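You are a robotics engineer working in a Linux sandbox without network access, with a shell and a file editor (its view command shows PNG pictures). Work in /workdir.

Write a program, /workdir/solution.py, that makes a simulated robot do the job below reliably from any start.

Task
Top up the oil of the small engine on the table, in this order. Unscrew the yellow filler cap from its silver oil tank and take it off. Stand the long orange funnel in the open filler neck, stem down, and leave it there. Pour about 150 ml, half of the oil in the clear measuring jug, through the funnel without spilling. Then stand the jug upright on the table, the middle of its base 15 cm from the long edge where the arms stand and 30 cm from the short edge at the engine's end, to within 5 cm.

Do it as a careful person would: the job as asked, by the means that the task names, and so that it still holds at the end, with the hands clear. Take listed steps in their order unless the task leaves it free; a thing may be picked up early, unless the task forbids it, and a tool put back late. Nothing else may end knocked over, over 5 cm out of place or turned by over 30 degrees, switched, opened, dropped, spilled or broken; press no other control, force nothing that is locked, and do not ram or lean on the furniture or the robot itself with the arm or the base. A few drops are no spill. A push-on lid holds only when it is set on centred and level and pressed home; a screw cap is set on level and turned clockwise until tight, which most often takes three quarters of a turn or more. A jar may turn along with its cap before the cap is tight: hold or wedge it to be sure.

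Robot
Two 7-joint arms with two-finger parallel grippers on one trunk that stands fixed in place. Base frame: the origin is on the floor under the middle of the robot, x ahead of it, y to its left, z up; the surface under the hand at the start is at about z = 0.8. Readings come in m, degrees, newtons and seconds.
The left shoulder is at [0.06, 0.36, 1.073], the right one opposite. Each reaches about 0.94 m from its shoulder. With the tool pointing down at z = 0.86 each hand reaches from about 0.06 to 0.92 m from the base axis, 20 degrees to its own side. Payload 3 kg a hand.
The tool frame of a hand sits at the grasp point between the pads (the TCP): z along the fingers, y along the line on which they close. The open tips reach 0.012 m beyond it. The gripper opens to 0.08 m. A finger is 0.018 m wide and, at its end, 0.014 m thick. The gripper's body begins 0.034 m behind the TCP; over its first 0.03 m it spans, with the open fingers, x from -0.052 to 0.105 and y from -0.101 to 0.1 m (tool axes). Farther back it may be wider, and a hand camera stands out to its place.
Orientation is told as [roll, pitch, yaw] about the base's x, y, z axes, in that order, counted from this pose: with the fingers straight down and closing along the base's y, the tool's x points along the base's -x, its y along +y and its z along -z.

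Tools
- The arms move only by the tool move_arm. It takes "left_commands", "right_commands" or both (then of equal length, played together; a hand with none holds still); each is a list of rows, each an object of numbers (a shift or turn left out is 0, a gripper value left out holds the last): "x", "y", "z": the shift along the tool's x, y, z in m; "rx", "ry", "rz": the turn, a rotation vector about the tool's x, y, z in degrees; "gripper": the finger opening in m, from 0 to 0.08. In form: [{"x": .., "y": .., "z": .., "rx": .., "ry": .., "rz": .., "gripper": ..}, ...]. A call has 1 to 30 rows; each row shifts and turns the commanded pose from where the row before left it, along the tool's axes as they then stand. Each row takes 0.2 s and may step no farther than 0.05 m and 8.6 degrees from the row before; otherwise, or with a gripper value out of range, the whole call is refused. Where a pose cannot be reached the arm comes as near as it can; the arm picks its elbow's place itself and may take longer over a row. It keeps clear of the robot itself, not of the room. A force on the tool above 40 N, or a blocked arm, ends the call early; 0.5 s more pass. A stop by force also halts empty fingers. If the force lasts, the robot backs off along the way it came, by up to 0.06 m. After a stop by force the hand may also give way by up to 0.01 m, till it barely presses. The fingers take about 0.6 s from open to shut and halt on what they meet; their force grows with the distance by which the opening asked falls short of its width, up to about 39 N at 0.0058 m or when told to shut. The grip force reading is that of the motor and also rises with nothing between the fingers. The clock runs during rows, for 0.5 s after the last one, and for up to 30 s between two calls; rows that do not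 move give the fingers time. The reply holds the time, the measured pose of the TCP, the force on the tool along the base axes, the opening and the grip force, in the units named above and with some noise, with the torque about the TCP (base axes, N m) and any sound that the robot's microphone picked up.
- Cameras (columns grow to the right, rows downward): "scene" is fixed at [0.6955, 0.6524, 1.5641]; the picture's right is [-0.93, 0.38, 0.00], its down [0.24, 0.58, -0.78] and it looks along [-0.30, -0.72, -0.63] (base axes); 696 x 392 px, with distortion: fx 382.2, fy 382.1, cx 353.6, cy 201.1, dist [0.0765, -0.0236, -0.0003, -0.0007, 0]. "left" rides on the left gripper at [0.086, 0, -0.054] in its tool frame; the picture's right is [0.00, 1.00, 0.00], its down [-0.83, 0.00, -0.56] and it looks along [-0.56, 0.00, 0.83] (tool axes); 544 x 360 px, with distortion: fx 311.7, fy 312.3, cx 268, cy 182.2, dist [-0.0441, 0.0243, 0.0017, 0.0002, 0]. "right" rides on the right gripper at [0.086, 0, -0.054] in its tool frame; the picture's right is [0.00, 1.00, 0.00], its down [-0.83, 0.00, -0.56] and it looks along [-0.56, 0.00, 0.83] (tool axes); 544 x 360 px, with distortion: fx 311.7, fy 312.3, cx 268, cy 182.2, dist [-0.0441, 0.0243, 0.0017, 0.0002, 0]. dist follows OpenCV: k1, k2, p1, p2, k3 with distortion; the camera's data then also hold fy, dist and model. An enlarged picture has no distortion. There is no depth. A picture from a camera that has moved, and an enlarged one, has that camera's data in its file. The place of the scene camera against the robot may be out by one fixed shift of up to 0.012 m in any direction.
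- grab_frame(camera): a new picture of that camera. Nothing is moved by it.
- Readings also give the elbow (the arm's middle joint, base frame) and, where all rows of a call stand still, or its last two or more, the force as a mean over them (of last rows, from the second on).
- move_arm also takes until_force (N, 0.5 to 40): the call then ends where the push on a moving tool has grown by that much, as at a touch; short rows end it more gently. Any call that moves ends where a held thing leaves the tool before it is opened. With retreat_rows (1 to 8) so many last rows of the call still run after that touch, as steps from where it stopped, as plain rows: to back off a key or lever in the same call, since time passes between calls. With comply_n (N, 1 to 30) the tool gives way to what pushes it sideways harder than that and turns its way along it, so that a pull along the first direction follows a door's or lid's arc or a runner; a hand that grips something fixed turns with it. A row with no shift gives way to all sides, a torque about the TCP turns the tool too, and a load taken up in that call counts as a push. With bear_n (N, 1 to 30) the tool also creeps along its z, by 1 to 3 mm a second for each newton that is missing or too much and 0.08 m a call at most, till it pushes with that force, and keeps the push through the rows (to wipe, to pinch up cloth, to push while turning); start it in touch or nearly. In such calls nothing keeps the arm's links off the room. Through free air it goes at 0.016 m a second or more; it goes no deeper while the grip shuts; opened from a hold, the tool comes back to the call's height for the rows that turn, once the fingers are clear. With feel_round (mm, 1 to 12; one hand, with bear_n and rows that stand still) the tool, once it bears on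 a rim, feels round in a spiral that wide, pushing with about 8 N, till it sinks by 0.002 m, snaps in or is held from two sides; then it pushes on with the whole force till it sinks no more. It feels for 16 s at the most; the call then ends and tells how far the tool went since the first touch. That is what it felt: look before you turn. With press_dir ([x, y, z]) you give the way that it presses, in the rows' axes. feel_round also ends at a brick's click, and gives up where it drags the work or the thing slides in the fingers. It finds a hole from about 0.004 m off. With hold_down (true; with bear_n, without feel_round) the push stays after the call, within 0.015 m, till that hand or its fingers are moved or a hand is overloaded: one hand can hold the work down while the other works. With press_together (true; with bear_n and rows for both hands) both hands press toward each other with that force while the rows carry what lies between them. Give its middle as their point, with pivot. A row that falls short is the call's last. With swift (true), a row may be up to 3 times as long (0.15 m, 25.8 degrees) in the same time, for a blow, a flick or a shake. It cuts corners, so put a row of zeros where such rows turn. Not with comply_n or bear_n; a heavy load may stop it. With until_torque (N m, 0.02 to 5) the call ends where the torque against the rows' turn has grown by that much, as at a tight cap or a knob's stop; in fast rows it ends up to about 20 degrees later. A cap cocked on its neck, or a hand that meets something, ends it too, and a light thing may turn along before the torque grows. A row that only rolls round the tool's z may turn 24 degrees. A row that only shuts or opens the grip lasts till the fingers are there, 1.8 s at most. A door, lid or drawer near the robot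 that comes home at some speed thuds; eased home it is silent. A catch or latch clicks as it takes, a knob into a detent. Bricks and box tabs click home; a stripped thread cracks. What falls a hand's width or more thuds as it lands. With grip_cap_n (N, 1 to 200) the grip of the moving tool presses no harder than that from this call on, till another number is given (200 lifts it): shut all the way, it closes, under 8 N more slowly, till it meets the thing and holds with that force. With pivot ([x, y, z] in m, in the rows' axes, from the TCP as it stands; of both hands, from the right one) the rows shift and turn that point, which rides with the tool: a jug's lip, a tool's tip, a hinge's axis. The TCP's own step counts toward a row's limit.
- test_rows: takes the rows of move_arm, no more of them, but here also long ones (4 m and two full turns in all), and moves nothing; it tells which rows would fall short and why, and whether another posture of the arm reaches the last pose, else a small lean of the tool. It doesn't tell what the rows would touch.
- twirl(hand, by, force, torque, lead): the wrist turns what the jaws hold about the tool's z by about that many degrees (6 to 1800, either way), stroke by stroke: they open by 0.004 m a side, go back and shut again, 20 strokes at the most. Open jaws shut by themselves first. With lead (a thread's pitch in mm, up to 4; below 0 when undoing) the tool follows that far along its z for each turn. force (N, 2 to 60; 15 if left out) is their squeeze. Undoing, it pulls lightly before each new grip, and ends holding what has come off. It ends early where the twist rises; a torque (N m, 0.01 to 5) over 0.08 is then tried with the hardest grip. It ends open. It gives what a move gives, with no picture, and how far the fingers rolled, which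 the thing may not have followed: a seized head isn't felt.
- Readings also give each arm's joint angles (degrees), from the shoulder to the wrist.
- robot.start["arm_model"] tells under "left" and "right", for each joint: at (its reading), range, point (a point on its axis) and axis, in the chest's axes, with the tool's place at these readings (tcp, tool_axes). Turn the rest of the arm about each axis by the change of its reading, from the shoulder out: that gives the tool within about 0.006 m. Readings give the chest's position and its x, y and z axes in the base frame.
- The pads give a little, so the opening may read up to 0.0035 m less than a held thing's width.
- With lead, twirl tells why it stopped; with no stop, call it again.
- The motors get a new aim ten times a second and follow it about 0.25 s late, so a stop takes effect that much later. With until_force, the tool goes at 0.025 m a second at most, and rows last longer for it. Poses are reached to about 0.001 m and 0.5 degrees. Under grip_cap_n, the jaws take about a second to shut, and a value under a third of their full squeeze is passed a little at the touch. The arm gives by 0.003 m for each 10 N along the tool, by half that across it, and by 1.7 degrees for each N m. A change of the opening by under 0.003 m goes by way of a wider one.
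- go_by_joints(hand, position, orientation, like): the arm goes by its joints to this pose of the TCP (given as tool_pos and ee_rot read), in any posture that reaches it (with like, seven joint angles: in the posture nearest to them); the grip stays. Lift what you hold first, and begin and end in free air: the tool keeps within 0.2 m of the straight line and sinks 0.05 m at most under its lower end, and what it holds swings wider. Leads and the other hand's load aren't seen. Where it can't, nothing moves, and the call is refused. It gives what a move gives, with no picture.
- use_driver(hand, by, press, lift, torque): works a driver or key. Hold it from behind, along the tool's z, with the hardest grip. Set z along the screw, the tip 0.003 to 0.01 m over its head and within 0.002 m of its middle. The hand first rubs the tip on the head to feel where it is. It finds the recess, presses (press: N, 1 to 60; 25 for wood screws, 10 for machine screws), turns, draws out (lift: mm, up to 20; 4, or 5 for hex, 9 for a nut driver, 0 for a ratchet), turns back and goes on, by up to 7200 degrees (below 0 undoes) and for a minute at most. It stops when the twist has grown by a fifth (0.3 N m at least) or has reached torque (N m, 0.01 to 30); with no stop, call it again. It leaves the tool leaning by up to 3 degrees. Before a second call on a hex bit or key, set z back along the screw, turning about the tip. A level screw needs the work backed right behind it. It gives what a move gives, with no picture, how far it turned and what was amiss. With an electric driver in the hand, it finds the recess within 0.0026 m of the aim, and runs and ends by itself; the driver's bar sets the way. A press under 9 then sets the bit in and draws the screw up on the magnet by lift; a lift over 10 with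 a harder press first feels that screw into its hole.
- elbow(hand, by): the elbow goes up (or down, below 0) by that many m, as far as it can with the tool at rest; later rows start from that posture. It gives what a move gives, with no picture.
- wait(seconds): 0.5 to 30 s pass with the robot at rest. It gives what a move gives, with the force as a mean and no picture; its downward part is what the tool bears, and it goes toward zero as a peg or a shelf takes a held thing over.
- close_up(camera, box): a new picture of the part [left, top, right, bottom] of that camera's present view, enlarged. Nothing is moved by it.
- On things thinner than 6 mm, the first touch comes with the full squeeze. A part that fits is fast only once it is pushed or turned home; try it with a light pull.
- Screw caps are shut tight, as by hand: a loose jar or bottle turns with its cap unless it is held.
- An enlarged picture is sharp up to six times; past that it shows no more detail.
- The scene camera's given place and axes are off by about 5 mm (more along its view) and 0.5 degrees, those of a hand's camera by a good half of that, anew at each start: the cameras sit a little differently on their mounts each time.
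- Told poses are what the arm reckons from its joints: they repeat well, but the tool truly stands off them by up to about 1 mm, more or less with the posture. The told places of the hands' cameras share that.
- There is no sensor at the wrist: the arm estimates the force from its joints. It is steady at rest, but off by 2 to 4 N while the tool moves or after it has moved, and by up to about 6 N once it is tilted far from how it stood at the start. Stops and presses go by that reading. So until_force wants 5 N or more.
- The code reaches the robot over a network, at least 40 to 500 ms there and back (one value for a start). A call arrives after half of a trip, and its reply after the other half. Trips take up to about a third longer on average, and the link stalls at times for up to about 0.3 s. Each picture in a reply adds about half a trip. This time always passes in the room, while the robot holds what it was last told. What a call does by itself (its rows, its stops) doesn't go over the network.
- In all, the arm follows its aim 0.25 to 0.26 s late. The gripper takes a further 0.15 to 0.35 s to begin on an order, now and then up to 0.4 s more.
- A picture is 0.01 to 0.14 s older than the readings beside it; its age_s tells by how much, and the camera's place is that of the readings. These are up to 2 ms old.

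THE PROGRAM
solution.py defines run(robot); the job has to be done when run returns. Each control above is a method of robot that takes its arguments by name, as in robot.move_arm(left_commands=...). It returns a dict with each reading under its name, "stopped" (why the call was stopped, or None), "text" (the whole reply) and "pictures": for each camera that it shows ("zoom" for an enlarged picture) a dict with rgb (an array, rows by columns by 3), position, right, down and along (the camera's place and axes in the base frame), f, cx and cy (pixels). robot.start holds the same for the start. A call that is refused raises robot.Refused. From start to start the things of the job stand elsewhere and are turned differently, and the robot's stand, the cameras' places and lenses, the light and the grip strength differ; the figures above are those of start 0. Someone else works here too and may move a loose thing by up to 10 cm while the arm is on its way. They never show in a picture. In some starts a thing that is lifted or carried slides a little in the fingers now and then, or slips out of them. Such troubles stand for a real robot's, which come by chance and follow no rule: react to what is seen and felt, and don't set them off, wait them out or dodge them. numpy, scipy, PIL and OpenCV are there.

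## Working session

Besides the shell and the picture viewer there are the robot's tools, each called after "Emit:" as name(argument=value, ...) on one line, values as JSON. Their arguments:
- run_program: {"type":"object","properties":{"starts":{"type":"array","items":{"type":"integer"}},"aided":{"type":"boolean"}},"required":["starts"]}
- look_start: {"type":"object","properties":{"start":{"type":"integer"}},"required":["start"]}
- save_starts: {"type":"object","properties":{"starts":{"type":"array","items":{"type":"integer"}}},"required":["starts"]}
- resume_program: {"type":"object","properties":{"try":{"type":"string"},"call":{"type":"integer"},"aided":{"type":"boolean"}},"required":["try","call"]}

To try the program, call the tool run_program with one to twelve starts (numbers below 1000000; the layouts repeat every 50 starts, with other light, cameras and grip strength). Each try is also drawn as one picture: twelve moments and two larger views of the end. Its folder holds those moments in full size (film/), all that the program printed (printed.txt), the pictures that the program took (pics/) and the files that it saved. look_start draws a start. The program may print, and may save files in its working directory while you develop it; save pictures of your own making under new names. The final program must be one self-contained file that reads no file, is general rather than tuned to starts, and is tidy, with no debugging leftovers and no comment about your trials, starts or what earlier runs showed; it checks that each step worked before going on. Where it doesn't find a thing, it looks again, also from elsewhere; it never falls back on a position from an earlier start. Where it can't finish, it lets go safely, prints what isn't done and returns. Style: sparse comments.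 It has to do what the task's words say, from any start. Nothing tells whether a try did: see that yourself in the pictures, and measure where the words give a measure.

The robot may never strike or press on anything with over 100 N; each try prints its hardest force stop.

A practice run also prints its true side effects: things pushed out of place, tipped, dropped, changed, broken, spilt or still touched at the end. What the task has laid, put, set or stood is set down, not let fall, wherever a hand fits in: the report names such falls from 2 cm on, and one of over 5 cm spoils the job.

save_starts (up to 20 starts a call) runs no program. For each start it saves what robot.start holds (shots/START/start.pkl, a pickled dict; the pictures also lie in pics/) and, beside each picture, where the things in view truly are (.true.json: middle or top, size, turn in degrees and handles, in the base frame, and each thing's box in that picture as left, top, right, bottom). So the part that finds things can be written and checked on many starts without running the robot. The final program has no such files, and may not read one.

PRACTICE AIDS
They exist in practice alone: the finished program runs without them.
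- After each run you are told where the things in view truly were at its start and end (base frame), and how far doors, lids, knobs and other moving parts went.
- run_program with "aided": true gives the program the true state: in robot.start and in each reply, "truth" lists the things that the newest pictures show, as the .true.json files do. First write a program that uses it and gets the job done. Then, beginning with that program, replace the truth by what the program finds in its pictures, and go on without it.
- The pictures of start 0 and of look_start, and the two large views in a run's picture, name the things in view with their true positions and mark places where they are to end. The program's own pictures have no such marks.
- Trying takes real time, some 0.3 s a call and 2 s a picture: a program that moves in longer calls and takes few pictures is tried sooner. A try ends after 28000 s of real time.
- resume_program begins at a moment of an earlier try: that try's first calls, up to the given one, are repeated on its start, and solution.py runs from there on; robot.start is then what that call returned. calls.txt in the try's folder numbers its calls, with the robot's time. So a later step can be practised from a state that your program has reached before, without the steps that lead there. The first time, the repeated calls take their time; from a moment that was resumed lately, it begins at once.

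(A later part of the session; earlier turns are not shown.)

View /workdir/view/a.png

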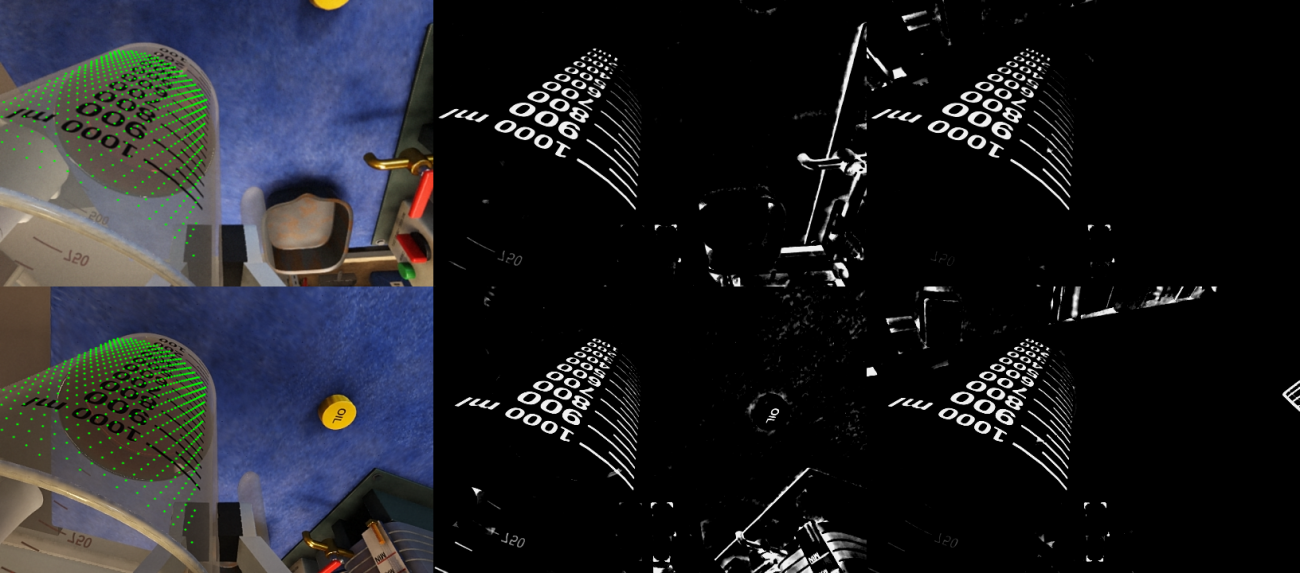

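```bash
cd /workdir && cat build.sh && wc -l src/*.py && cat src/a_geom.py src/b_arm.py
```

```text
#!/bin/bash
# usage: build.sh final | dev NOFLOW PEEK
cd /workdir
cat src/[a-z]_*.py > solution.py
if [ "$1" = dev ]; then sed -e "s/__NOFLOW__/$2/; s/__PEEK__/$3/; s/__SAVE__/1/" dev/hooks.py >> solution.py; fi
python3 -m py_compile solution.py && wc -l solution.py
  106 src/a_geom.py
  296 src/b_arm.py
  315 src/c_view.py
  142 src/d_things.py
  412 src/e_job.py
 1271 total
"""Top up a small engine's oil: cap off, funnel in, pour 150 ml, stand the jug on its place."""
import itertools
import math
import warnings

import cv2
import numpy as np
from scipy.ndimage import map_coordinates
from scipy.spatial.transform import Rotation

X, Y, UP = np.eye(3)
TABLE = 0.8
TOOL_DOWN = np.diag([-1.0, 1.0, -1.0])


class Failed(Exception):
    """A step that cannot be finished."""


class Dropped(Exception):
    """What a hand held has left it."""


# ---------------------------------------------------------------- geometry

def unit(v):
    v = np.asarray(v, float)
    return v / np.linalg.norm(v, axis=-1, keepdims=True)


def az(deg):
    a = np.radians(deg)
    return np.stack([np.cos(a), np.sin(a), np.zeros_like(a)], -1)


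def azimuth(v):
    return math.degrees(math.atan2(v[1], v[0]))


def wrap(deg):
    return (deg + 180) % 360 - 180


def at_height(p, z):
    return np.array([p[0], p[1], z])


def apart(a, b):
    return math.hypot(a[0] - b[0], a[1] - b[1])


def pose(p=(0, 0, 0), R=np.eye(3)):
    T = np.eye(4)
    T[:3, :3], T[:3, 3] = R, p
    return T


def turn(axis, deg):
    return Rotation.from_rotvec(unit(axis) * math.radians(deg)).as_matrix()


def turn_onto(a, b):
    return Rotation.align_vectors([b], [a])[0].as_matrix()


def axes(z, x):
    z = unit(z)
    x = unit(x - z * (x @ z))
    return np.column_stack([x, np.cross(z, x), z])


def moved(T, by):
    return pose(T[:3, 3] + by, T[:3, :3])


def backed(T, distance):
    return moved(T, -distance * T[:3, 2])


def apply(T, points):
    return np.asarray(points) @ T[:3, :3].T + T[:3, 3]


def inv(T):
    return np.linalg.inv(T)


def gap(A, B):
    """Distance (m) and angle (degrees) between two poses."""
    angle = Rotation.from_matrix(A[:3, :3].T @ B[:3, :3]).magnitude()
    return np.linalg.norm(A[:3, 3] - B[:3, 3]), math.degrees(angle)


def between(way, step, angle):
    """The poses along a way, its first left out, no farther apart than step and angle."""
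    out = []
    for A, B in zip(way, way[1:]):
        distance, degrees = gap(A, B)
        n = max(1, math.ceil(max(distance / step, degrees / angle) - 1e-6))
        spin = Rotation.from_matrix(A[:3, :3].T @ B[:3, :3]).as_rotvec()
        for f in np.arange(1, n + 1) / n:
            out.append(pose(A[:3, 3] + f * (B[:3, 3] - A[:3, 3]),
                            A[:3, :3] @ Rotation.from_rotvec(f * spin).as_matrix()))
    return out


# ---------------------------------------------------------------- arms

# Balls (x, y, z, radius) round the hand, in the tool frame.
HAND_BALLS = np.array([
    [0, 0.04, -0.01, 0.02], [0, -0.04, -0.01, 0.02], [0, 0.068, -0.065, 0.042],
    [0, -0.068, -0.065, 0.042], [0, 0, -0.08, 0.055], [0.09, 0, -0.065, 0.032],
    [0, 0, -0.14, 0.06], [0, 0, -0.22, 0.065]])
LINK_RADII = np.array([0.072, 0.072, 0.066, 0.066, 0.072, 0.066, 0.05, 0.06, 0.06])
LINKS = len(LINK_RADII)
ON_TABLE = ('table', 'clutter')
AT_ENGINE = ('engine', 'tank', 'neck')


class Chain:
    """Kinematics of one arm, for many postures (radians) at once."""

    def __init__(self, model, chest):
        self.at = np.radians(model['at'])
        self.low, self.high = np.radians(model['range']).T + np.radians([[3], [-3]])
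        self.low[3] = math.radians(31)  # keeps the elbow short of full stretch
        self.points = apply(chest, model['point'])
        self.axes = unit(model['axis']) @ chest[:3, :3].T
        self.tool = chest @ pose(model['tcp'], Rotation.from_matrix(np.array(model['tool_axes']).T).as_matrix())
        self.cross = np.array([np.cross(np.eye(3), a) for a in self.axes])

    def forward(self, q):
        d = (q - self.at)[..., None, None]
        spins = np.eye(3) + np.sin(d) * self.cross + (1 - np.cos(d)) * (self.cross @ self.cross)
        R, t = np.tile(np.eye(3), (len(q), 1, 1)), np.zeros((len(q), 3))
        points, directions = np.empty((2, len(q), 7, 3))
        for i in range(7):
            points[:, i], directions[:, i] = R @ self.points[i] + t, R @ self.axes[i]
            R = R @ spins[:, i]
            t = points[:, i] - R @ self.points[i]
        return R @ self.tool[:3, 3] + t, R @ self.tool[:3, :3], points, directions

    def solve(self, T, q, steps):
        middle, half = (self.low + self.high) / 2, (self.high - self.low) / 2
        for i in range(steps + 1):
            q = np.clip(q, self.low, self.high)
            p, R, points, directions = self.forward(q)
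            spin = Rotation.from_matrix(T[:3, :3] @ R.transpose(0, 2, 1)).as_rotvec()
            error = np.hstack([T[:3, 3] - p, 0.3 * spin])
            size = np.linalg.norm(error, axis=1)
            if i == steps:
                return q, size < 1.5e-3
            Jt = np.concatenate([np.cross(directions, p[:, None] - points), 0.3 * directions], 2)
            J = Jt.transpose(0, 2, 1)
            back = Jt @ np.linalg.inv(J @ Jt + (2e-5 + 0.02 * size ** 2)[:, None, None] * np.eye(6))
            pull = -0.08 * (i < 0.6 * steps - 1) * ((q - middle) / half)[..., None] ** 7
            dq = (back @ (error[..., None] - J @ pull) + pull)[..., 0]
            q = q + dq / np.maximum(1, 2 * np.abs(dq).max(1, keepdims=True))

    def balls(self, q, hand):
        p, R, points, directions = self.forward(q)
        shoulder, elbow, wrist = points[:, 1], points[:, 3], points[:, 5]
        hinge, bulge = directions[:, 3], directions[:, 5]
        links = [shoulder + f * (elbow - shoulder) + out * hinge for f, out in ((0.33, 0), (0.66, 0), (1, 0.04), (1, -0.04))]
        links += [elbow + f * (wrist - elbow) + out * bulge
                  for f, out in ((0.25, 0), (0.5, 0.03), (0.75, 0.07), (1, 0), (1, 0.078))]
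        centres = np.concatenate([np.stack(links, 1), hand[:, :3] @ R.transpose(0, 2, 1) + p[:, None]], 1)
        return centres, np.r_[LINK_RADII, hand[:, 3]]


class Room:
    """What the arms keep clear of: named rounded boxes."""

    def __init__(self):
        self.boxes = {}
        self.put('table', pose(), [-2, -2, 0], [2, 2, TABLE])
        self.put('post', pose(), [-0.06, 0, 0], [0, 0, 2], 0.035)
        self.put('clutter', pose(), [0.3, -2, 0], [2, 2, TABLE + 0.08])

    def put(self, name, frame, low, high, radius=0.0):
        low, high = np.array(low, float), np.array(high, float)
        self.boxes[name] = inv(frame @ pose((low + high) / 2)), (high - low) / 2, radius

    def drop(self, name):
        self.boxes.pop(name, None)

    def distance(self, points, without=()):
        out = np.full(points.shape[:-1], 1.0)
        for name, (to_box, half, radius) in self.boxes.items():
            if name not in without:
                d = np.abs(apply(to_box, points)) - half
                out = np.minimum(out, np.linalg.norm(np.maximum(d, 0), axis=-1) + np.minimum(d.max(-1), 0) - radius)
        return out


class Arm:
    def __init__(self, robot, state, room, name):
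        self.robot, self.state, self.room, self.name = robot, state, room, name
        self.side = 1 if name == 'left' else -1
        self.chain = Chain(state['arm_model'][name], pose(state['chest position'], np.array(state['chest axes']).T))
        self.shoulder = self.chain.points[1]
        self.aim = self.pose()
        self.mount = inv(self.aim) @ View(state['pictures'][name]).pose
        self.lens = View(state['pictures'][name])
        self.other = None
        self.thing, self.held, self.width = None, None, 0.0
        self.random = np.random.default_rng(0)

    def read(self, key):
        return np.array(self.state[f'{self.name}_{key}'])

    def pose(self):
        return pose(self.read('tool_pos'), Rotation.from_euler('xyz', self.read('ee_rot'), True).as_matrix() @ TOOL_DOWN)

    def joints(self):
        return np.radians(self.read('joint angles'))

    def call(self, control, **arguments):
        reply = getattr(self.robot, control)(**arguments)
        self.state.update(reply)
        if self.thing and self.read('opening') < 0.4 * self.width:
            self.aim = self.pose()
            raise Dropped
        return not reply['stopped']

    def hand(self):
        """Balls round the hand and what it holds."""
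        if not self.thing:
            return HAND_BALLS
        return np.vstack([HAND_BALLS, np.c_[apply(self.held, self.thing.balls[:, :3]), self.thing.balls[:, 3]]])

    def carrying(self, T):
        """The tool's pose that puts what it holds at T."""
        return T @ inv(self.held)

    # Straight moves. Rows are steps from the commanded pose, which self.aim follows.

    def rows(self, poses):
        out = []
        for A, B in zip([self.aim] + poses, poses):
            step = inv(A) @ B
            values = np.r_[step[:3, 3], Rotation.from_matrix(step[:3, :3]).as_rotvec(degrees=True)]
            out.append(dict(zip(('x', 'y', 'z', 'rx', 'ry', 'rz'), map(float, values))))
        return out

    def line(self, *way, step=0.035, angle=7.0, **options):
        """Goes through the poses; tells whether it got to the last."""
        poses = between([self.aim, *way], step, angle)
        size = math.ceil(len(poses) / math.ceil(len(poses) / 30))
        for i in range(0, len(poses), size):
            part = poses[i:i + size]
            done = self.call('move_arm', **{f'{self.name}_commands': self.rows(part)}, **options)
            now = self.pose()
            distance, degrees = gap(now, part[-1])
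            if not done or distance > 0.008 or degrees > 4:
                fine = between([self.aim, *part], 0.0005, 0.5)
                nearest = min(fine, key=lambda T: np.abs(T - now)[:3].dot([0.1, 0.1, 0.1, 1]).sum())
                self.aim = nearest if not done and gap(now, nearest)[0] < 0.005 else now
                return False
            self.aim = part[-1]
        return True

    def shift(self, by, **options):
        return self.line(moved(self.aim, np.asarray(by)), **options)

    def open(self, opening):
        self.thing = None
        self.call('move_arm', **{f'{self.name}_commands': [{'gripper': opening}]})

    def shut_on(self, thing, held):
        """Tells whether the fingers stopped at the thing's width."""
        self.open(0.0)
        self.width, self.held = float(self.read('opening')), held
        if thing.widths[0] < self.width < thing.widths[1]:
            self.thing = thing
        return self.thing is not None

    # Free moves, by the joints.

    def clearance(self, q, hand, near=()):
        """Room left round each ball in the postures q; the hand may come near the named things."""
        centres, radii = self.chain.balls(q, hand)
        theirs, their_radii = self.other.chain.balls(self.other.joints()[None], self.other.hand())
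        to_arm = (np.linalg.norm(centres[:, :, None] - theirs[0], axis=-1) - their_radii).min(-1) - 0.01
        to_room = np.hstack([self.room.distance(centres[:, :LINKS]), self.room.distance(centres[:, LINKS:], near)])
        return np.minimum(to_arm, to_room) - radii

    def strain(self, q, way, near):
        """How hard it is to go on straight along the way from each of the postures q."""
        chain = self.chain
        elbow = chain.forward(q)[2][:, 3]
        room, margin = self.clearance(q, HAND_BALLS, near).min(1), np.minimum(q - chain.low, chain.high - q)
        through = np.ones(len(q), bool)
        for T in between(way, 0.04, 10):
            after, good = chain.solve(T, q, 4)
            through &= good & (np.abs(after - q).max(1) < 0.6)
            if not through.any():
                break
            q = after
            room = np.minimum(room, self.clearance(q, HAND_BALLS, near).min(1))
            margin = np.minimum(margin, np.minimum(q - chain.low, chain.high - q))
        cost = (12 * np.maximum(0, 0.3 - margin).sum(1) + 60 * np.maximum(0, 0.05 - room)
                + 15 * np.maximum(0, self.shoulder[2] + 0.17 - elbow[:, 2]))
        return np.where(through & (room > 0.008), cost, math.inf)

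    def strain_on(self, way, near):
        return self.strain(self.joints()[None], [self.aim, *way], near)[0]

    def postures(self, way, near=()):
        """Postures at the way's first pose that get through the rest of it: (cost, joints), best first."""
        chain, now = self.chain, self.joints()
        if max(np.linalg.norm(apply(T, [0, 0, -0.207]) - self.shoulder) for T in way) > 0.81:
            return []
        seeds = now + self.random.normal(size=(48, 7)) * np.linspace(0, 1.2, 48)[:, None]
        seeds[1::2, 6] = self.random.uniform(chain.low[6], chain.high[6], 24)
        q, good = chain.solve(way[0], seeds, 30)
        if not good.any():
            return []
        q = q[good]
        cost = self.strain(q, way, near) + 0.15 * np.abs(q - now).sum(1)
        return [(cost[i], q[i]) for i in np.argsort(cost) if cost[i] < math.inf]

    def effort(self, way, near=()):
        found = self.postures(way, near)
        return found[0][0] if found else math.inf

    def passable(self, a, b):
        room = self.clearance(np.linspace(a, b, 3 + int(np.abs(b - a).max() / 0.06)), self.hand())
        return (room > np.minimum(0.035, np.minimum(room[0], room[-1])) - 0.004).all()

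    def route(self, goal):
        now = self.joints()
        if self.passable(now, goal):
            return [goal]
        stops = (now + goal) / 2 + self.random.normal(size=(200, 7)) * self.random.uniform(0.1, 0.7, (200, 1))
        stops = np.clip(stops, self.chain.low, self.chain.high)
        stops = stops[self.clearance(stops, self.hand()).min(1) > 0.045]
        length = np.linalg.norm(stops - now, axis=1) + np.linalg.norm(stops - goal, axis=1)
        for stop in stops[np.argsort(length)[:60]]:
            if self.passable(now, stop) and self.passable(stop, goal):
                return [stop, goal]
        return None

    def swing(self, goal, T=None):
        """One joint move, halved until the tool stays near its straight line."""
        now = self.joints()
        p, R, _, _ = self.chain.forward(np.linspace(now, goal, 13))
        stray = np.linalg.norm(p - np.linspace(p[0], p[-1], 13), axis=1).max()
        if stray > 0.16 or p[:, 2].min() < min(p[0, 2], p[-1, 2]) - 0.035:
            return self.swing((now + goal) / 2) and self.swing(goal, T)
        T = pose(p[-1], R[-1]) if T is None else T
        with warnings.catch_warnings():
            warnings.simplefilter('ignore')
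            angles = Rotation.from_matrix(T[:3, :3] @ TOOL_DOWN).as_euler('xyz', degrees=True)
        try:
            done = self.call('go_by_joints', hand=self.name, position=T[:3, 3].tolist(),
                             orientation=angles.tolist(), like=np.degrees(goal).tolist())
        except self.robot.Refused:
            return False
        done = done and gap(self.pose(), T)[0] < 0.008
        self.aim = T if done else self.pose()
        return done

    def go(self, way, near=()):
        """Goes to the way's first pose, in a posture that suits the rest of it."""
        for _, q in self.postures(way, near)[:5]:
            stops = self.route(q)
            if stops and all(self.swing(s, way[0] if s is q else None) for s in stops):
                return True
        return False

    def park(self):
        T = pose([0.3, 0.55 * self.side, 1.3], TOOL_DOWN)
        return gap(self.aim, T)[0] < 0.01 or self.go([T])

    # The hand's camera.

    def eye_pose(self, eye, target, down):
        along = unit(target - eye)
        return pose(eye, axes(along, np.cross(down, along))) @ inv(self.mount)

    def look_from(self, eyes, target, downs):
        """Points the camera at the target from the place that comes easiest; earlier ones are preferred."""
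        poses = [self.eye_pose(eye, target, down) for eye in eyes for down in downs]
        efforts = [self.effort([T]) + i / len(poses) for i, T in enumerate(poses)]
        return any(self.go([poses[i]]) for i in np.argsort(efforts)[:3] if efforts[i] < math.inf)

    def view(self):
        return View(self.robot.grab_frame(camera=self.name)['pictures'][self.name])

    def zoom(self, target, span):
        """An enlarged picture, about span metres high at the target."""
        local = apply(inv(self.pose() @ self.mount), target)
        u, v = self.lens.project(apply(self.lens.pose, local))
        h, w = self.lens.rgb.shape[:2]
        high = float(np.clip(span * self.lens.f[1] / local[2], h / 6, h - 2)) / 2
        wide = high * w / h
        u, v = np.clip(u, wide, w - wide), np.clip(v, high, h - high)
        box = [int(u - wide), int(v - high), int(u + wide), int(v + high)]
        return View(self.robot.close_up(camera=self.name, box=box)['pictures']['zoom'])
```

```bash
cd /workdir && cat src/c_view.py
```

```text
# ---------------------------------------------------------------- pictures

class View:
    def __init__(self, picture):
        self.rgb = np.asarray(picture['rgb'])
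        self.eye = np.array(picture['position'], float)
        self.pose = pose(self.eye, np.column_stack([picture['right'], picture['down'], picture['along']]))
        self.f = np.array([picture['f'], picture.get('fy') or picture['f']])
        self.centre = np.array([picture['cx'], picture['cy']])
        self.dist = np.zeros(5) if picture.get('dist') is None else np.array(picture['dist'], float)

    def project(self, points):
        local = (np.asarray(points) - self.eye) @ self.pose[:3, :3]
        depth = np.maximum(local[..., 2], 1e-4)
        x, y = np.clip(local[..., 0] / depth, -1.6, 1.6), np.clip(local[..., 1] / depth, -1.6, 1.6)
        k1, k2, p1, p2, k3 = self.dist
        r = x * x + y * y
        gain = 1 + r * (k1 + r * (k2 + r * k3))
        bent = [x * gain + 2 * p1 * x * y + p2 * (r + 2 * x * x), y * gain + p1 * (r + 2 * y * y) + 2 * p2 * x * y]
        return np.stack(bent, -1) * self.f + self.centre

    def rays(self, pixels):
        flat = (np.asarray(pixels, float).reshape(-1, 1, 2) - self.centre) / self.f
        flat = cv2.undistortPoints(flat, np.eye(3), self.dist)[:, 0]
        return unit(np.c_[flat, np.ones(len(flat))] @ self.pose[:3, :3].T)

    def on_level(self, pixels, z):
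        rays = self.rays(pixels)
        return self.eye + rays * ((z - self.eye[2]) / np.minimum(rays[:, 2], -1e-3))[:, None]

    def shows(self, points, margin=2):
        pixels = self.project(points)
        return ((pixels >= margin) & (pixels <= np.array(self.rgb.shape[1::-1]) - 1 - margin)).all(-1)

    def sample(self, image, points):
        pixels = self.project(points)
        return map_coordinates(image, [pixels[..., 1], pixels[..., 0]], float, order=1, mode='nearest')

    def rectify(self, image, grid):
        pixels = self.project(grid).astype(np.float32)
        return cv2.remap(image, pixels[..., 0], pixels[..., 1], cv2.INTER_LINEAR)

    def coloured(self, hue, saturation, value):
        h, s, v = cv2.split(cv2.cvtColor(cv2.GaussianBlur(self.rgb.astype(np.float32) / 255, (0, 0), 0.7),
                                         cv2.COLOR_RGB2HSV))
        return ((h > hue[0]) & (h < hue[1]) & (s > saturation) & (v > value)).astype(np.uint8)

    def cloth(self):
        return self.coloured((205, 255), 0.3, 0.03)


def level_grid(view, z, cell):
    """Points of the level z under the view, rows along x and columns along y."""
    h, w = view.rgb.shape[:2]
    corners = view.on_level([(0, 0), (w, 0), (0, h), (w, h)], z)
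    low, high = np.maximum(corners.min(0), [0.05, -0.95, z]), np.minimum(corners.max(0), [1.15, 0.95, z])
    xs, ys = (np.arange(low[i], max(high[i], low[i] + 0.2), cell) for i in (0, 1))
    return np.stack(np.meshgrid(xs, ys, [z], indexing='ij'), -1)[:, :, 0]


def disc(radius):
    n = math.ceil(radius)
    return (np.hypot(*np.mgrid[-n:n + 1, -n:n + 1]) <= radius).astype(np.float32)


def peaks(score, count, spacing):
    score = score.copy()
    for _ in range(count):
        i, j = np.unravel_index(score.argmax(), score.shape)
        yield i, j, score[i, j]
        score[max(0, i - spacing):i + spacing, max(0, j - spacing):j + spacing] = score.min()


def filled(mask):
    contours, _ = cv2.findContours(cv2.morphologyEx(mask, cv2.MORPH_CLOSE, np.ones((3, 3))),
                                   cv2.RETR_EXTERNAL, cv2.CHAIN_APPROX_SIMPLE)
    return cv2.drawContours(np.zeros_like(mask), contours, -1, 1, cv2.FILLED)


def settle(misses, limits, scales):
    """Robust Gauss-Newton from zero. misses(x) gives residuals and their weights; x is held to its limits."""
    x = np.zeros(len(limits))
    for scale in scales:
        miss, weight = misses(x)
        slopes = np.array([(misses(x + 0.05 * d)[0] - miss) / 0.05 for d in np.eye(len(x))]).T
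        weight = weight / (scale ** 2 + miss ** 2)
        x = x - np.linalg.solve(slopes.T @ (slopes * weight[:, None]) + np.diag(1 / limits ** 2),
                                slopes.T @ (weight * miss) + x / limits ** 2)
    return x


def straight_edge(points):
    """Most of the points lie on the line second = a + b * first; gives a, b and their number."""
    random = np.random.default_rng(0)
    best = np.zeros(len(points), bool)
    for _ in range(150 if len(points) > 30 else 0):
        p, q = points[random.choice(len(points), 2, replace=False)]
        if abs(q[0] - p[0]) > 0.05 and abs(q[1] - p[1]) < 0.6 * abs(q[0] - p[0]):
            near = np.abs(p[1] + (points[:, 0] - p[0]) * (q[1] - p[1]) / (q[0] - p[0]) - points[:, 1]) < 0.003
            best = near if near.sum() > best.sum() else best
    if best.sum() < 30:
        return 0.0, 0.0, 0
    b, a = np.polyfit(*points[best].T, 1)
    return a, b, best.sum()


def find_corner(view):
    """The table's corner between the arms' long edge and the right end: x across the table, y along it."""
    grid = level_grid(view, TABLE, 0.002)
    mask = cv2.morphologyEx(view.rectify(view.cloth(), grid), cv2.MORPH_OPEN, np.ones((3, 3)))
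    count, labels, stats, _ = cv2.connectedComponentsWithStats(mask)
    if count < 2:
        return None
    table = labels == 1 + stats[1:, cv2.CC_STAT_AREA].argmax()
    near = grid[table.argmax(0), np.arange(table.shape[1])][table.any(0)]
    end = grid[np.arange(len(table)), table.argmax(1)][table.any(1)]
    x0, slope, long_run = straight_edge(near[view.shows(near, 8)][:, [1, 0]])
    y0, end_slope, short_run = straight_edge(end[view.shows(end, 8)][:, :2])
    if long_run < 100 or short_run < 50 or abs(slope + end_slope) > 0.07:
        return None
    y = (y0 + end_slope * x0) / (1 - end_slope * slope)
    return pose([x0 + slope * y, y, TABLE], turn(UP, -math.degrees(math.atan(slope))))


class Turned:
    """A plain-coloured thing that is round about the z of its pose; found by its outline."""

    def __init__(self, profile, colour, rings):
        stations, radii = np.array(profile).T
        self.colour, self.length = colour, stations[-1]
        self.s = np.linspace(0, self.length, rings + 2)
        self.r = np.interp(self.s, stations, radii)
        self.slope = np.gradient(self.r, self.s)

    def mask(self, view):
        """Its colour, with the edge put half way up the step in red less blue."""
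        rough, small, large = filled(view.coloured(*self.colour)), np.ones((3, 3)), np.ones((7, 7))
        warmth = cv2.GaussianBlur(view.rgb[..., 0].astype(np.float32) - view.rgb[..., 2], (0, 0), 0.7)
        inside = 2 * warmth > cv2.dilate(warmth, large) + cv2.erode(warmth, large)
        return filled(cv2.erode(rough, small, iterations=3) | cv2.dilate(rough, small) & inside)

    def outline(self, T, eye):
        """Points of the outline as seen from eye, and which of them count."""
        axis = T[:3, 2]
        centres = T[:3, 3] + self.s[:, None] * axis
        along = (centres - eye) @ axis
        away = centres[0] - eye - along[0] * axis
        u, v = unit(away), np.cross(axis, unit(away))
        grazing = np.arccos(np.clip((self.slope * along - self.r) / np.linalg.norm(away), -1, 1))
        points = [centres + self.r[:, None] * (np.cos(grazing)[:, None] * u + side * np.sin(grazing)[:, None] * v)
                  for side in (1, -1)]
        counts = [np.sin(grazing) > 0.05] * 2
        for i, outward in ((0, -1), (-1, 1)):
            angles = np.linspace(-1, 1, 4 + int(self.r[i] / 0.003))[1:-1]
            angles = angles * grazing[i] if outward * along[i] < 0 else math.pi + angles * (math.pi - grazing[i])
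            points.append(centres[i] + self.r[i] * (np.cos(angles)[:, None] * u + np.sin(angles)[:, None] * v))
            counts.append(np.ones(len(angles), bool))
        return np.vstack(points), np.concatenate(counts)

    def fit(self, views, T, slack, lean, anchor=0.0):
        """Fits the pose, held near T: the point at anchor within slack (m) along each axis of the base,
        the turns about its x and y within lean (degrees). Gives also the share of the outline that matches."""
        fields = []
        for view in views:
            mask = self.mask(view)
            fields.append(cv2.GaussianBlur(cv2.distanceTransform(1 - mask, cv2.DIST_L2, 5) - 0.5 * (1 - mask)
                                           - cv2.distanceTransform(mask, cv2.DIST_L2, 5) + 0.5 * mask, (0, 0), 0.8))

        def placed(x):
            R = T[:3, :3] @ Rotation.from_rotvec([x[3], x[4], 0], degrees=True).as_matrix()
            return pose(T[:3, 3] + x[:3] / 1000 + anchor * (T[:3, 2] - R[:, 2]), R)

        def measure(x):
            P, out = placed(x), []
            for view, field in zip(views, fields):
                points, counts = self.outline(P, view.eye)
                pixel = 1000 * np.linalg.norm(points - view.eye, axis=1) / view.f[0]
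                out.append((view.sample(field, points) * pixel + x[5], counts & view.shows(points), pixel))
            return out

        def misses(x):
            miss, seen, _ = map(np.concatenate, zip(*measure(x)))
            return miss, 0.3 * seen

        x = settle(misses, np.r_[1000 * np.array(slack), lean, 0.7], (8, 8, 5, 5, 3, 3, 2, 2, 1, 1, 1, 1))
        return placed(x), min((seen & (np.abs(miss) < 1.2 + pixel)).sum() / max(seen.sum(), 0.6 * len(seen))
                              for miss, seen, pixel in measure(x))


CAP_HIGH = 0.018
CAP_SEAT = TABLE + 0.212
CAP = Turned([(0, 0.0192), (CAP_HIGH, 0.0192)], ((25, 68), 0.55, 0.2), 3)
FUNNEL = Turned([(0, 0.0055), (0.143, 0.0155), (0.215, 0.0335), (0.229, 0.039)], ((9, 43), 0.55, 0.17), 28)


def find_caps(view, z):
    """Middles of the undersides of all that looks like the cap standing at the level z, best first."""
    cell = 0.002
    grid = level_grid(view, z + CAP_HIGH / 2, cell)
    mask = view.rectify(CAP.mask(view).astype(np.float32), grid)
    inner, outer = disc(0.016 / cell), disc(0.034 / cell)
    outer -= np.pad(disc(0.026 / cell), (len(outer) - len(disc(0.026 / cell))) // 2)
    score = cv2.filter2D(mask, -1, inner / inner.sum()) - cv2.filter2D(mask, -1, outer / outer.sum())
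    found = [CAP.fit([view], pose(at_height(grid[i, j], z)), (0.05, 0.05, 1e-4), (0.05, 0.05))
             for i, j, value in peaks(score, 3, 15) if value > 0.55]
    return [T[:3, 3] for T, share in sorted(found, key=lambda f: -f[1]) if share > 0.7]


def lying_funnel(tip, heading):
    """Its pose on the table: z from the tip to the mouth, x upward."""
    return pose(at_height(tip, TABLE + 0.0055), axes(az(heading) + 0.149 * UP, UP))


def orange_patches(view):
    """The larger orange patches, as points of the level where a lying funnel would be."""
    grid = level_grid(view, TABLE + 0.022, 0.002)
    count, labels, stats, _ = cv2.connectedComponentsWithStats(view.rectify(FUNNEL.mask(view), grid))
    areas = stats[1:, cv2.CC_STAT_AREA]
    return [grid[labels == 1 + i] for i in np.argsort(-areas)[:3] if areas[i] > 450]


def find_lying_funnel(view):
    best, best_share = None, 0.7
    for patch in orange_patches(view):
        middle = patch.mean(0)
        direction = np.linalg.svd(patch - middle, full_matrices=False)[2][0]
        for d in (direction, -direction):
            s = (patch - middle) @ d
            for start in {round(s.min(), 2), round(s.max() - FUNNEL.length - 0.01, 2)}:
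                T, share = FUNNEL.fit([view], lying_funnel(middle + start * d, azimuth(d)), (0.05, 0.05, 5e-4), (20, 0.3))
                if share > best_share:
                    best, best_share = T, share
        if best is not None:
            break
    return best


# The jug's pose: the middle of its base, z up its axis, x toward its handle.
JUG_HIGH = 0.144
RIM_ANGLES = np.arange(0, 360, 4.0)
RIM = az(RIM_ANGLES) * (0.0587 + 0.0114 * np.exp(-0.5 * ((RIM_ANGLES - 180) / 12.6) ** 2))[:, None] + JUG_HIGH * UP
RIM_OUT = unit(np.cross(np.roll(RIM, -1, 0) - np.roll(RIM, 1, 0), UP))
RIM_OFFSETS = np.linspace(-0.004, 0.004, 21)
LIP = np.array([-0.071, 0, JUG_HIGH])


def standing_jug(p, heading):
    return pose(at_height(p, TABLE), turn(UP, heading))


def brightness(view):
    return np.log(cv2.GaussianBlur(view.rgb[..., :2].min(2).astype(np.float32), (0, 0), 0.6) + 15)


def rim_contrast(view, light, T):
    """For each point of the rim: how far a bright line stands out at each of the RIM_OFFSETS from it."""
    offsets = np.linspace(-0.008, 0.008, 41)
    across = view.sample(light, apply(T, RIM[:, None] + RIM_OUT[:, None] * offsets[:, None]))
    contrast = across[:, 10:-10] - np.maximum(across[:, :-20], across[:, 20:])
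    return np.clip(contrast, 0, None) * view.shows(apply(T, RIM))[:, None]


def find_jug(view):
    """The standing jug, by the bright line of its rim."""
    cell, light = 0.0015, brightness(view)
    grid = level_grid(view, TABLE + JUG_HIGH, cell)
    flat = cv2.GaussianBlur(view.rectify(light, grid), (0, 0), 0.7)
    ridges = np.minimum(cv2.morphologyEx(flat, cv2.MORPH_TOPHAT, disc(3).astype(np.uint8)), 0.3) * view.shows(grid)
    ring = disc(0.0605 / cell)
    ring -= np.pad(disc(0.057 / cell), (len(ring) - len(disc(0.057 / cell))) // 2)
    score = cv2.filter2D(ridges.astype(np.float32), -1, ring / ring.sum(), borderType=cv2.BORDER_CONSTANT)
    moves = np.c_[RIM_OUT[:, :2], np.cross(RIM, RIM_OUT)[:, 2], (RIM * RIM_OUT).sum(1)]
    spout = np.abs(RIM_ANGLES - 180) < 18

    def fitted(T, part):
        for _ in range(4):
            strength = rim_contrast(view, light, T)
            miss = RIM_OFFSETS[strength.argmax(1)]
            weight = np.minimum(strength.max(1), 0.2) * part / (1 + (miss / 0.003) ** 2)
            dx, dy, spin, scale = np.linalg.lstsq(moves * weight[:, None], miss * weight, rcond=1e-3)[0]
            T = T @ pose([dx, dy, 0], turn(UP, np.clip(math.degrees(spin), -6, 6)))
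        return T, scale

    def spout_evidence(T):
        bulging, plain = (np.minimum(rim_contrast(view, light, P)[:, 4:-4].max(1), 0.25)
                          for P in (T, T @ pose(R=turn(UP, 180))))
        return (bulging - np.roll(plain, len(RIM) // 2))[spout].mean()

    best, best_share = None, 0.7
    for i, j, _ in peaks(score, 3, 20):
        middle = fitted(standing_jug(grid[i, j], 0), np.abs(RIM_ANGLES - 180) > 35)[0][:3, 3]
        T, scale = fitted(max((standing_jug(middle, a) for a in range(0, 360, 6)), key=spout_evidence), 1)
        share = (rim_contrast(view, light, T)[:, 4:-4].max(1) > 0.08).mean()
        if share > best_share and abs(scale) < 0.05 and spout_evidence(T) > 0.06:
            best, best_share = T, share
    return best


def read_gauge(view, tube):
    """Height of the oil in the sight glass that stands near tube."""
    across = unit(np.cross(UP, tube - view.eye))
    us, zs = np.arange(-0.016, 0.016, 0.0002), TABLE + np.arange(0.072, 0.124, 0.0001)
    grid = at_height(tube, 0) + us[None, :, None] * across + zs[:, None, None] * UP
    red, green, blue = cv2.split(cv2.GaussianBlur(view.rectify(view.rgb.astype(np.float32), grid), (0, 0), 1.5))
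    amber = (np.minimum(green, red) - blue) / (red + green + blue + 10)
    foot = np.convolve(amber[:70].mean(0), np.r_[-np.ones(8), np.zeros(9), 0.8 * np.ones(20), np.zeros(9), -np.ones(8)], 'valid')
    middle = foot.argmax() + 27
    column = amber[:, middle - 5:middle + 5].mean(1)
    full, empty = np.median(column[:70]), np.percentile(column, 10)
    if not view.shows(grid[[0, -1], middle]).all() or full - empty < 0.08:
        return None
    low = np.convolve(column < (full + empty) / 2, np.ones(15), 'valid') == 15
    return zs[low.argmax()] if low.any() else None
```

```bash
cd /workdir && cat src/d_things.py
```

```text
class Floor:
    """Where a view shows the bare cloth; what the thing itself hides counts as bare."""
    CELL = 0.004
    HAND = np.array([[x, y, -0.034] for x in (-0.03, 0, 0.03) for y in np.linspace(-0.1, 0.1, 11)]
                    + [[0.086, y, -0.04] for y in (-0.02, 0, 0.02)])

    def __init__(self, view, thing=None):
        bare = cv2.morphologyEx(view.cloth(), cv2.MORPH_CLOSE, np.ones((3, 3)))
        if thing and thing.pose is not None:
            for centre, radius in zip(apply(thing.pose, thing.balls[:, :3]), thing.balls[:, 3]):
                pixels = radius * view.f[0] / max((centre - view.eye) @ view.pose[:3, 2], 0.1)
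                cv2.circle(bare, tuple(map(int, view.project(centre))), int(pixels) + 3, 1, cv2.FILLED)
        grid = level_grid(view, TABLE, self.CELL)
        bare = np.pad(view.rectify(bare, grid) & view.shows(grid), 1)
        self.origin = grid[0, 0, :2] - self.CELL
        self.margins = cv2.distanceTransform(bare, cv2.DIST_L2, 5) * self.CELL

    def margin(self, points):
        return map_coordinates(self.margins, ((points[:, :2] - self.origin) / self.CELL).T, order=1)

    def crowding(self, T):
        """How much of the hand at T would be low over something."""
        points = apply(T, self.HAND)
        return (np.maximum(0, TABLE + 0.08 - points[:, 2]) * (self.margin(points) < 0.005)).sum()


# ---------------------------------------------------------------- the loose things

class Thing:
    """pose is where it was last seen; grasps, balls and box are in its own frame."""
    pose = None

    def __init__(self, room):
        self.room = room

    def is_at(self, T):
        self.pose = T
        if T is None:
            self.room.drop(self.name)
        else:
            self.room.put(self.name, T, *self.box)


class Cap(Thing):
    name, opening, widths, stand_off = 'cap', 0.058, (0.033, 0.043), 0.1
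    balls = np.array([[0, 0, 0.009, 0.022]])
    box = [0, 0, 0], [0, 0, 0], 0.022
    grasps = [pose([0, 0, 0.014], turn(UP, yaw) @ TOOL_DOWN) for yaw in (0, 45, -45, 90)]

    @staticmethod
    def resting(p, heading):
        return pose(at_height(p, TABLE), turn(UP, heading))

    @staticmethod
    def find(view):
        found = find_caps(view, TABLE)
        return pose(found[0]) if found else None


class Funnel(Thing):
    name, opening, widths, stand_off = 'funnel', 0.048, (0.025, 0.035), 0.16
    balls = np.array([[0, 0, s, r + 0.005] for s, r in zip(FUNNEL.s[1::2], FUNNEL.r[1::2])])
    box = [0, 0, 0.03], [0, 0, 0.21], 0.04
    grasps = [backed(pose([0, 0, 0.13], turn(UP, roll) @ axes(-X, -UP)), 0.003) for roll in (20, 0, -20)]
    resting = staticmethod(lying_funnel)
    find = staticmethod(find_lying_funnel)

    def handier(self, shoulder):
        """Round which point, how far from it and with which headings to seek a handier place."""
        tip = self.pose[:3, 3]
        return tip + 0.1 * unit(at_height(shoulder - tip, 0)), 0.12, azimuth(self.pose[:3, 2]) + np.array([0, -25, 25])


def wall_grasp(round_by=0.0, up_mm=0.0, twist=0.0):
    """One finger inside and one outside the jug's wall, beside the handle; or as it is after a slide."""
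    pinch = pose([0.056, 0, 0.119], turn(Y, 3.4) @ axes(-UP, Y))
    return pose(R=turn(UP, 34 + round_by)) @ backed(pinch, up_mm / 1000) @ pose(R=turn(Y, twist))


class Scale:
    """The jug's printed scale as the holding hand's camera sees it; tells how the jug slides in the fingers."""

    def __init__(self, arm):
        self.arm, self.slide = arm, np.zeros(3)
        angles, heights = (a.ravel() for a in np.meshgrid(np.arange(60, 130, 1.2), np.arange(0.03, 0.136, 0.0015)))
        self.points = az(angles) * (0.0502 + 0.0594 * heights)[:, None] + heights[:, None] * UP
        self.first = self.ink(arm.view())
        ink = self.sample(self.first, [self.slide])[0]
        self.middle = (angles * ink).sum() / (ink.sum() + 1e-6)

    @staticmethod
    def ink(view):
        return np.clip(cv2.morphologyEx(brightness(view), cv2.MORPH_BLACKHAT, disc(7).astype(np.uint8)) - 0.2, 0, 0.4)

    def sample(self, image, slides):
        lens = self.arm.lens
        to_lens = lens.pose @ inv(self.arm.mount)
        points = np.array([apply(to_lens @ inv(wall_grasp(*slide)), self.points) for slide in slides])
        return lens.sample(image, points)

    def follow(self):
        """Brings arm.held up to date; tells whether the jug is still held well."""
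        now, slide = self.ink(self.arm.view()), self.slide
        for step, reach, blur in ((3.0, 4, 7), (1.2, 2, 3), (0.4, 2, 1.5)):
            wanted = self.sample(cv2.GaussianBlur(self.first, (0, 0), blur), [np.zeros(3)])[0]
            slides = slide + step * np.array(list(itertools.product(range(-reach, reach + 1), repeat=3)))
            seen = self.sample(cv2.GaussianBlur(now, (0, 0), blur), slides)
            match = unit(seen - seen.mean(1, keepdims=True) + 1e-9) @ unit(wanted - wanted.mean() + 1e-9)
            slide = slides[match.argmax()]
        self.match = match.max()
        if match.max() > 0.45:
            self.slide, self.arm.held = slide, inv(wall_grasp(*slide))
        return match.max() > 0.45 and np.abs(slide).max() < 15


class Jug(Thing):
    name, opening, widths, stand_off = 'jug', 0.035, (0.0012, 0.007), 0.13
    balls = np.array([[0, 0, 0.03, 0.058], [0, 0, 0.075, 0.062], [0, 0, 0.125, 0.072],
                      [0.085, 0, 0.06, 0.025], [0.085, 0, 0.11, 0.025]])
    box = [0, 0, 0], [0.03, 0, 0.085], 0.08
    grasps = [wall_grasp()]
    resting = staticmethod(standing_jug)
    find = staticmethod(find_jug)

    def handier(self, shoulder):
        middle, heading = self.pose[:3, 3], azimuth(self.pose[:3, 0])
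        return middle, 0.12, sorted(range(-45, 181, 45), key=lambda h: abs(wrap(h - heading)))


def tilted_jug(lip, heading, tilt):
    R = turn(UP, heading) @ turn(Y, -tilt)
    return pose(lip - R @ LIP, R)


def outflow(tilts, onset, poured):
    """Oil (ml) that has left the jug after rows at these tilts, if it starts to run at the tilt onset."""
    for tilt in np.repeat(tilts, 4):
        over = np.clip(tilt - onset, 0, 25)
        poured += 0.05 * 5.19 * (max(0.0, 21.83 * over - 0.426 * over ** 2 - poured) / 30) ** 1.76
    return poured
```

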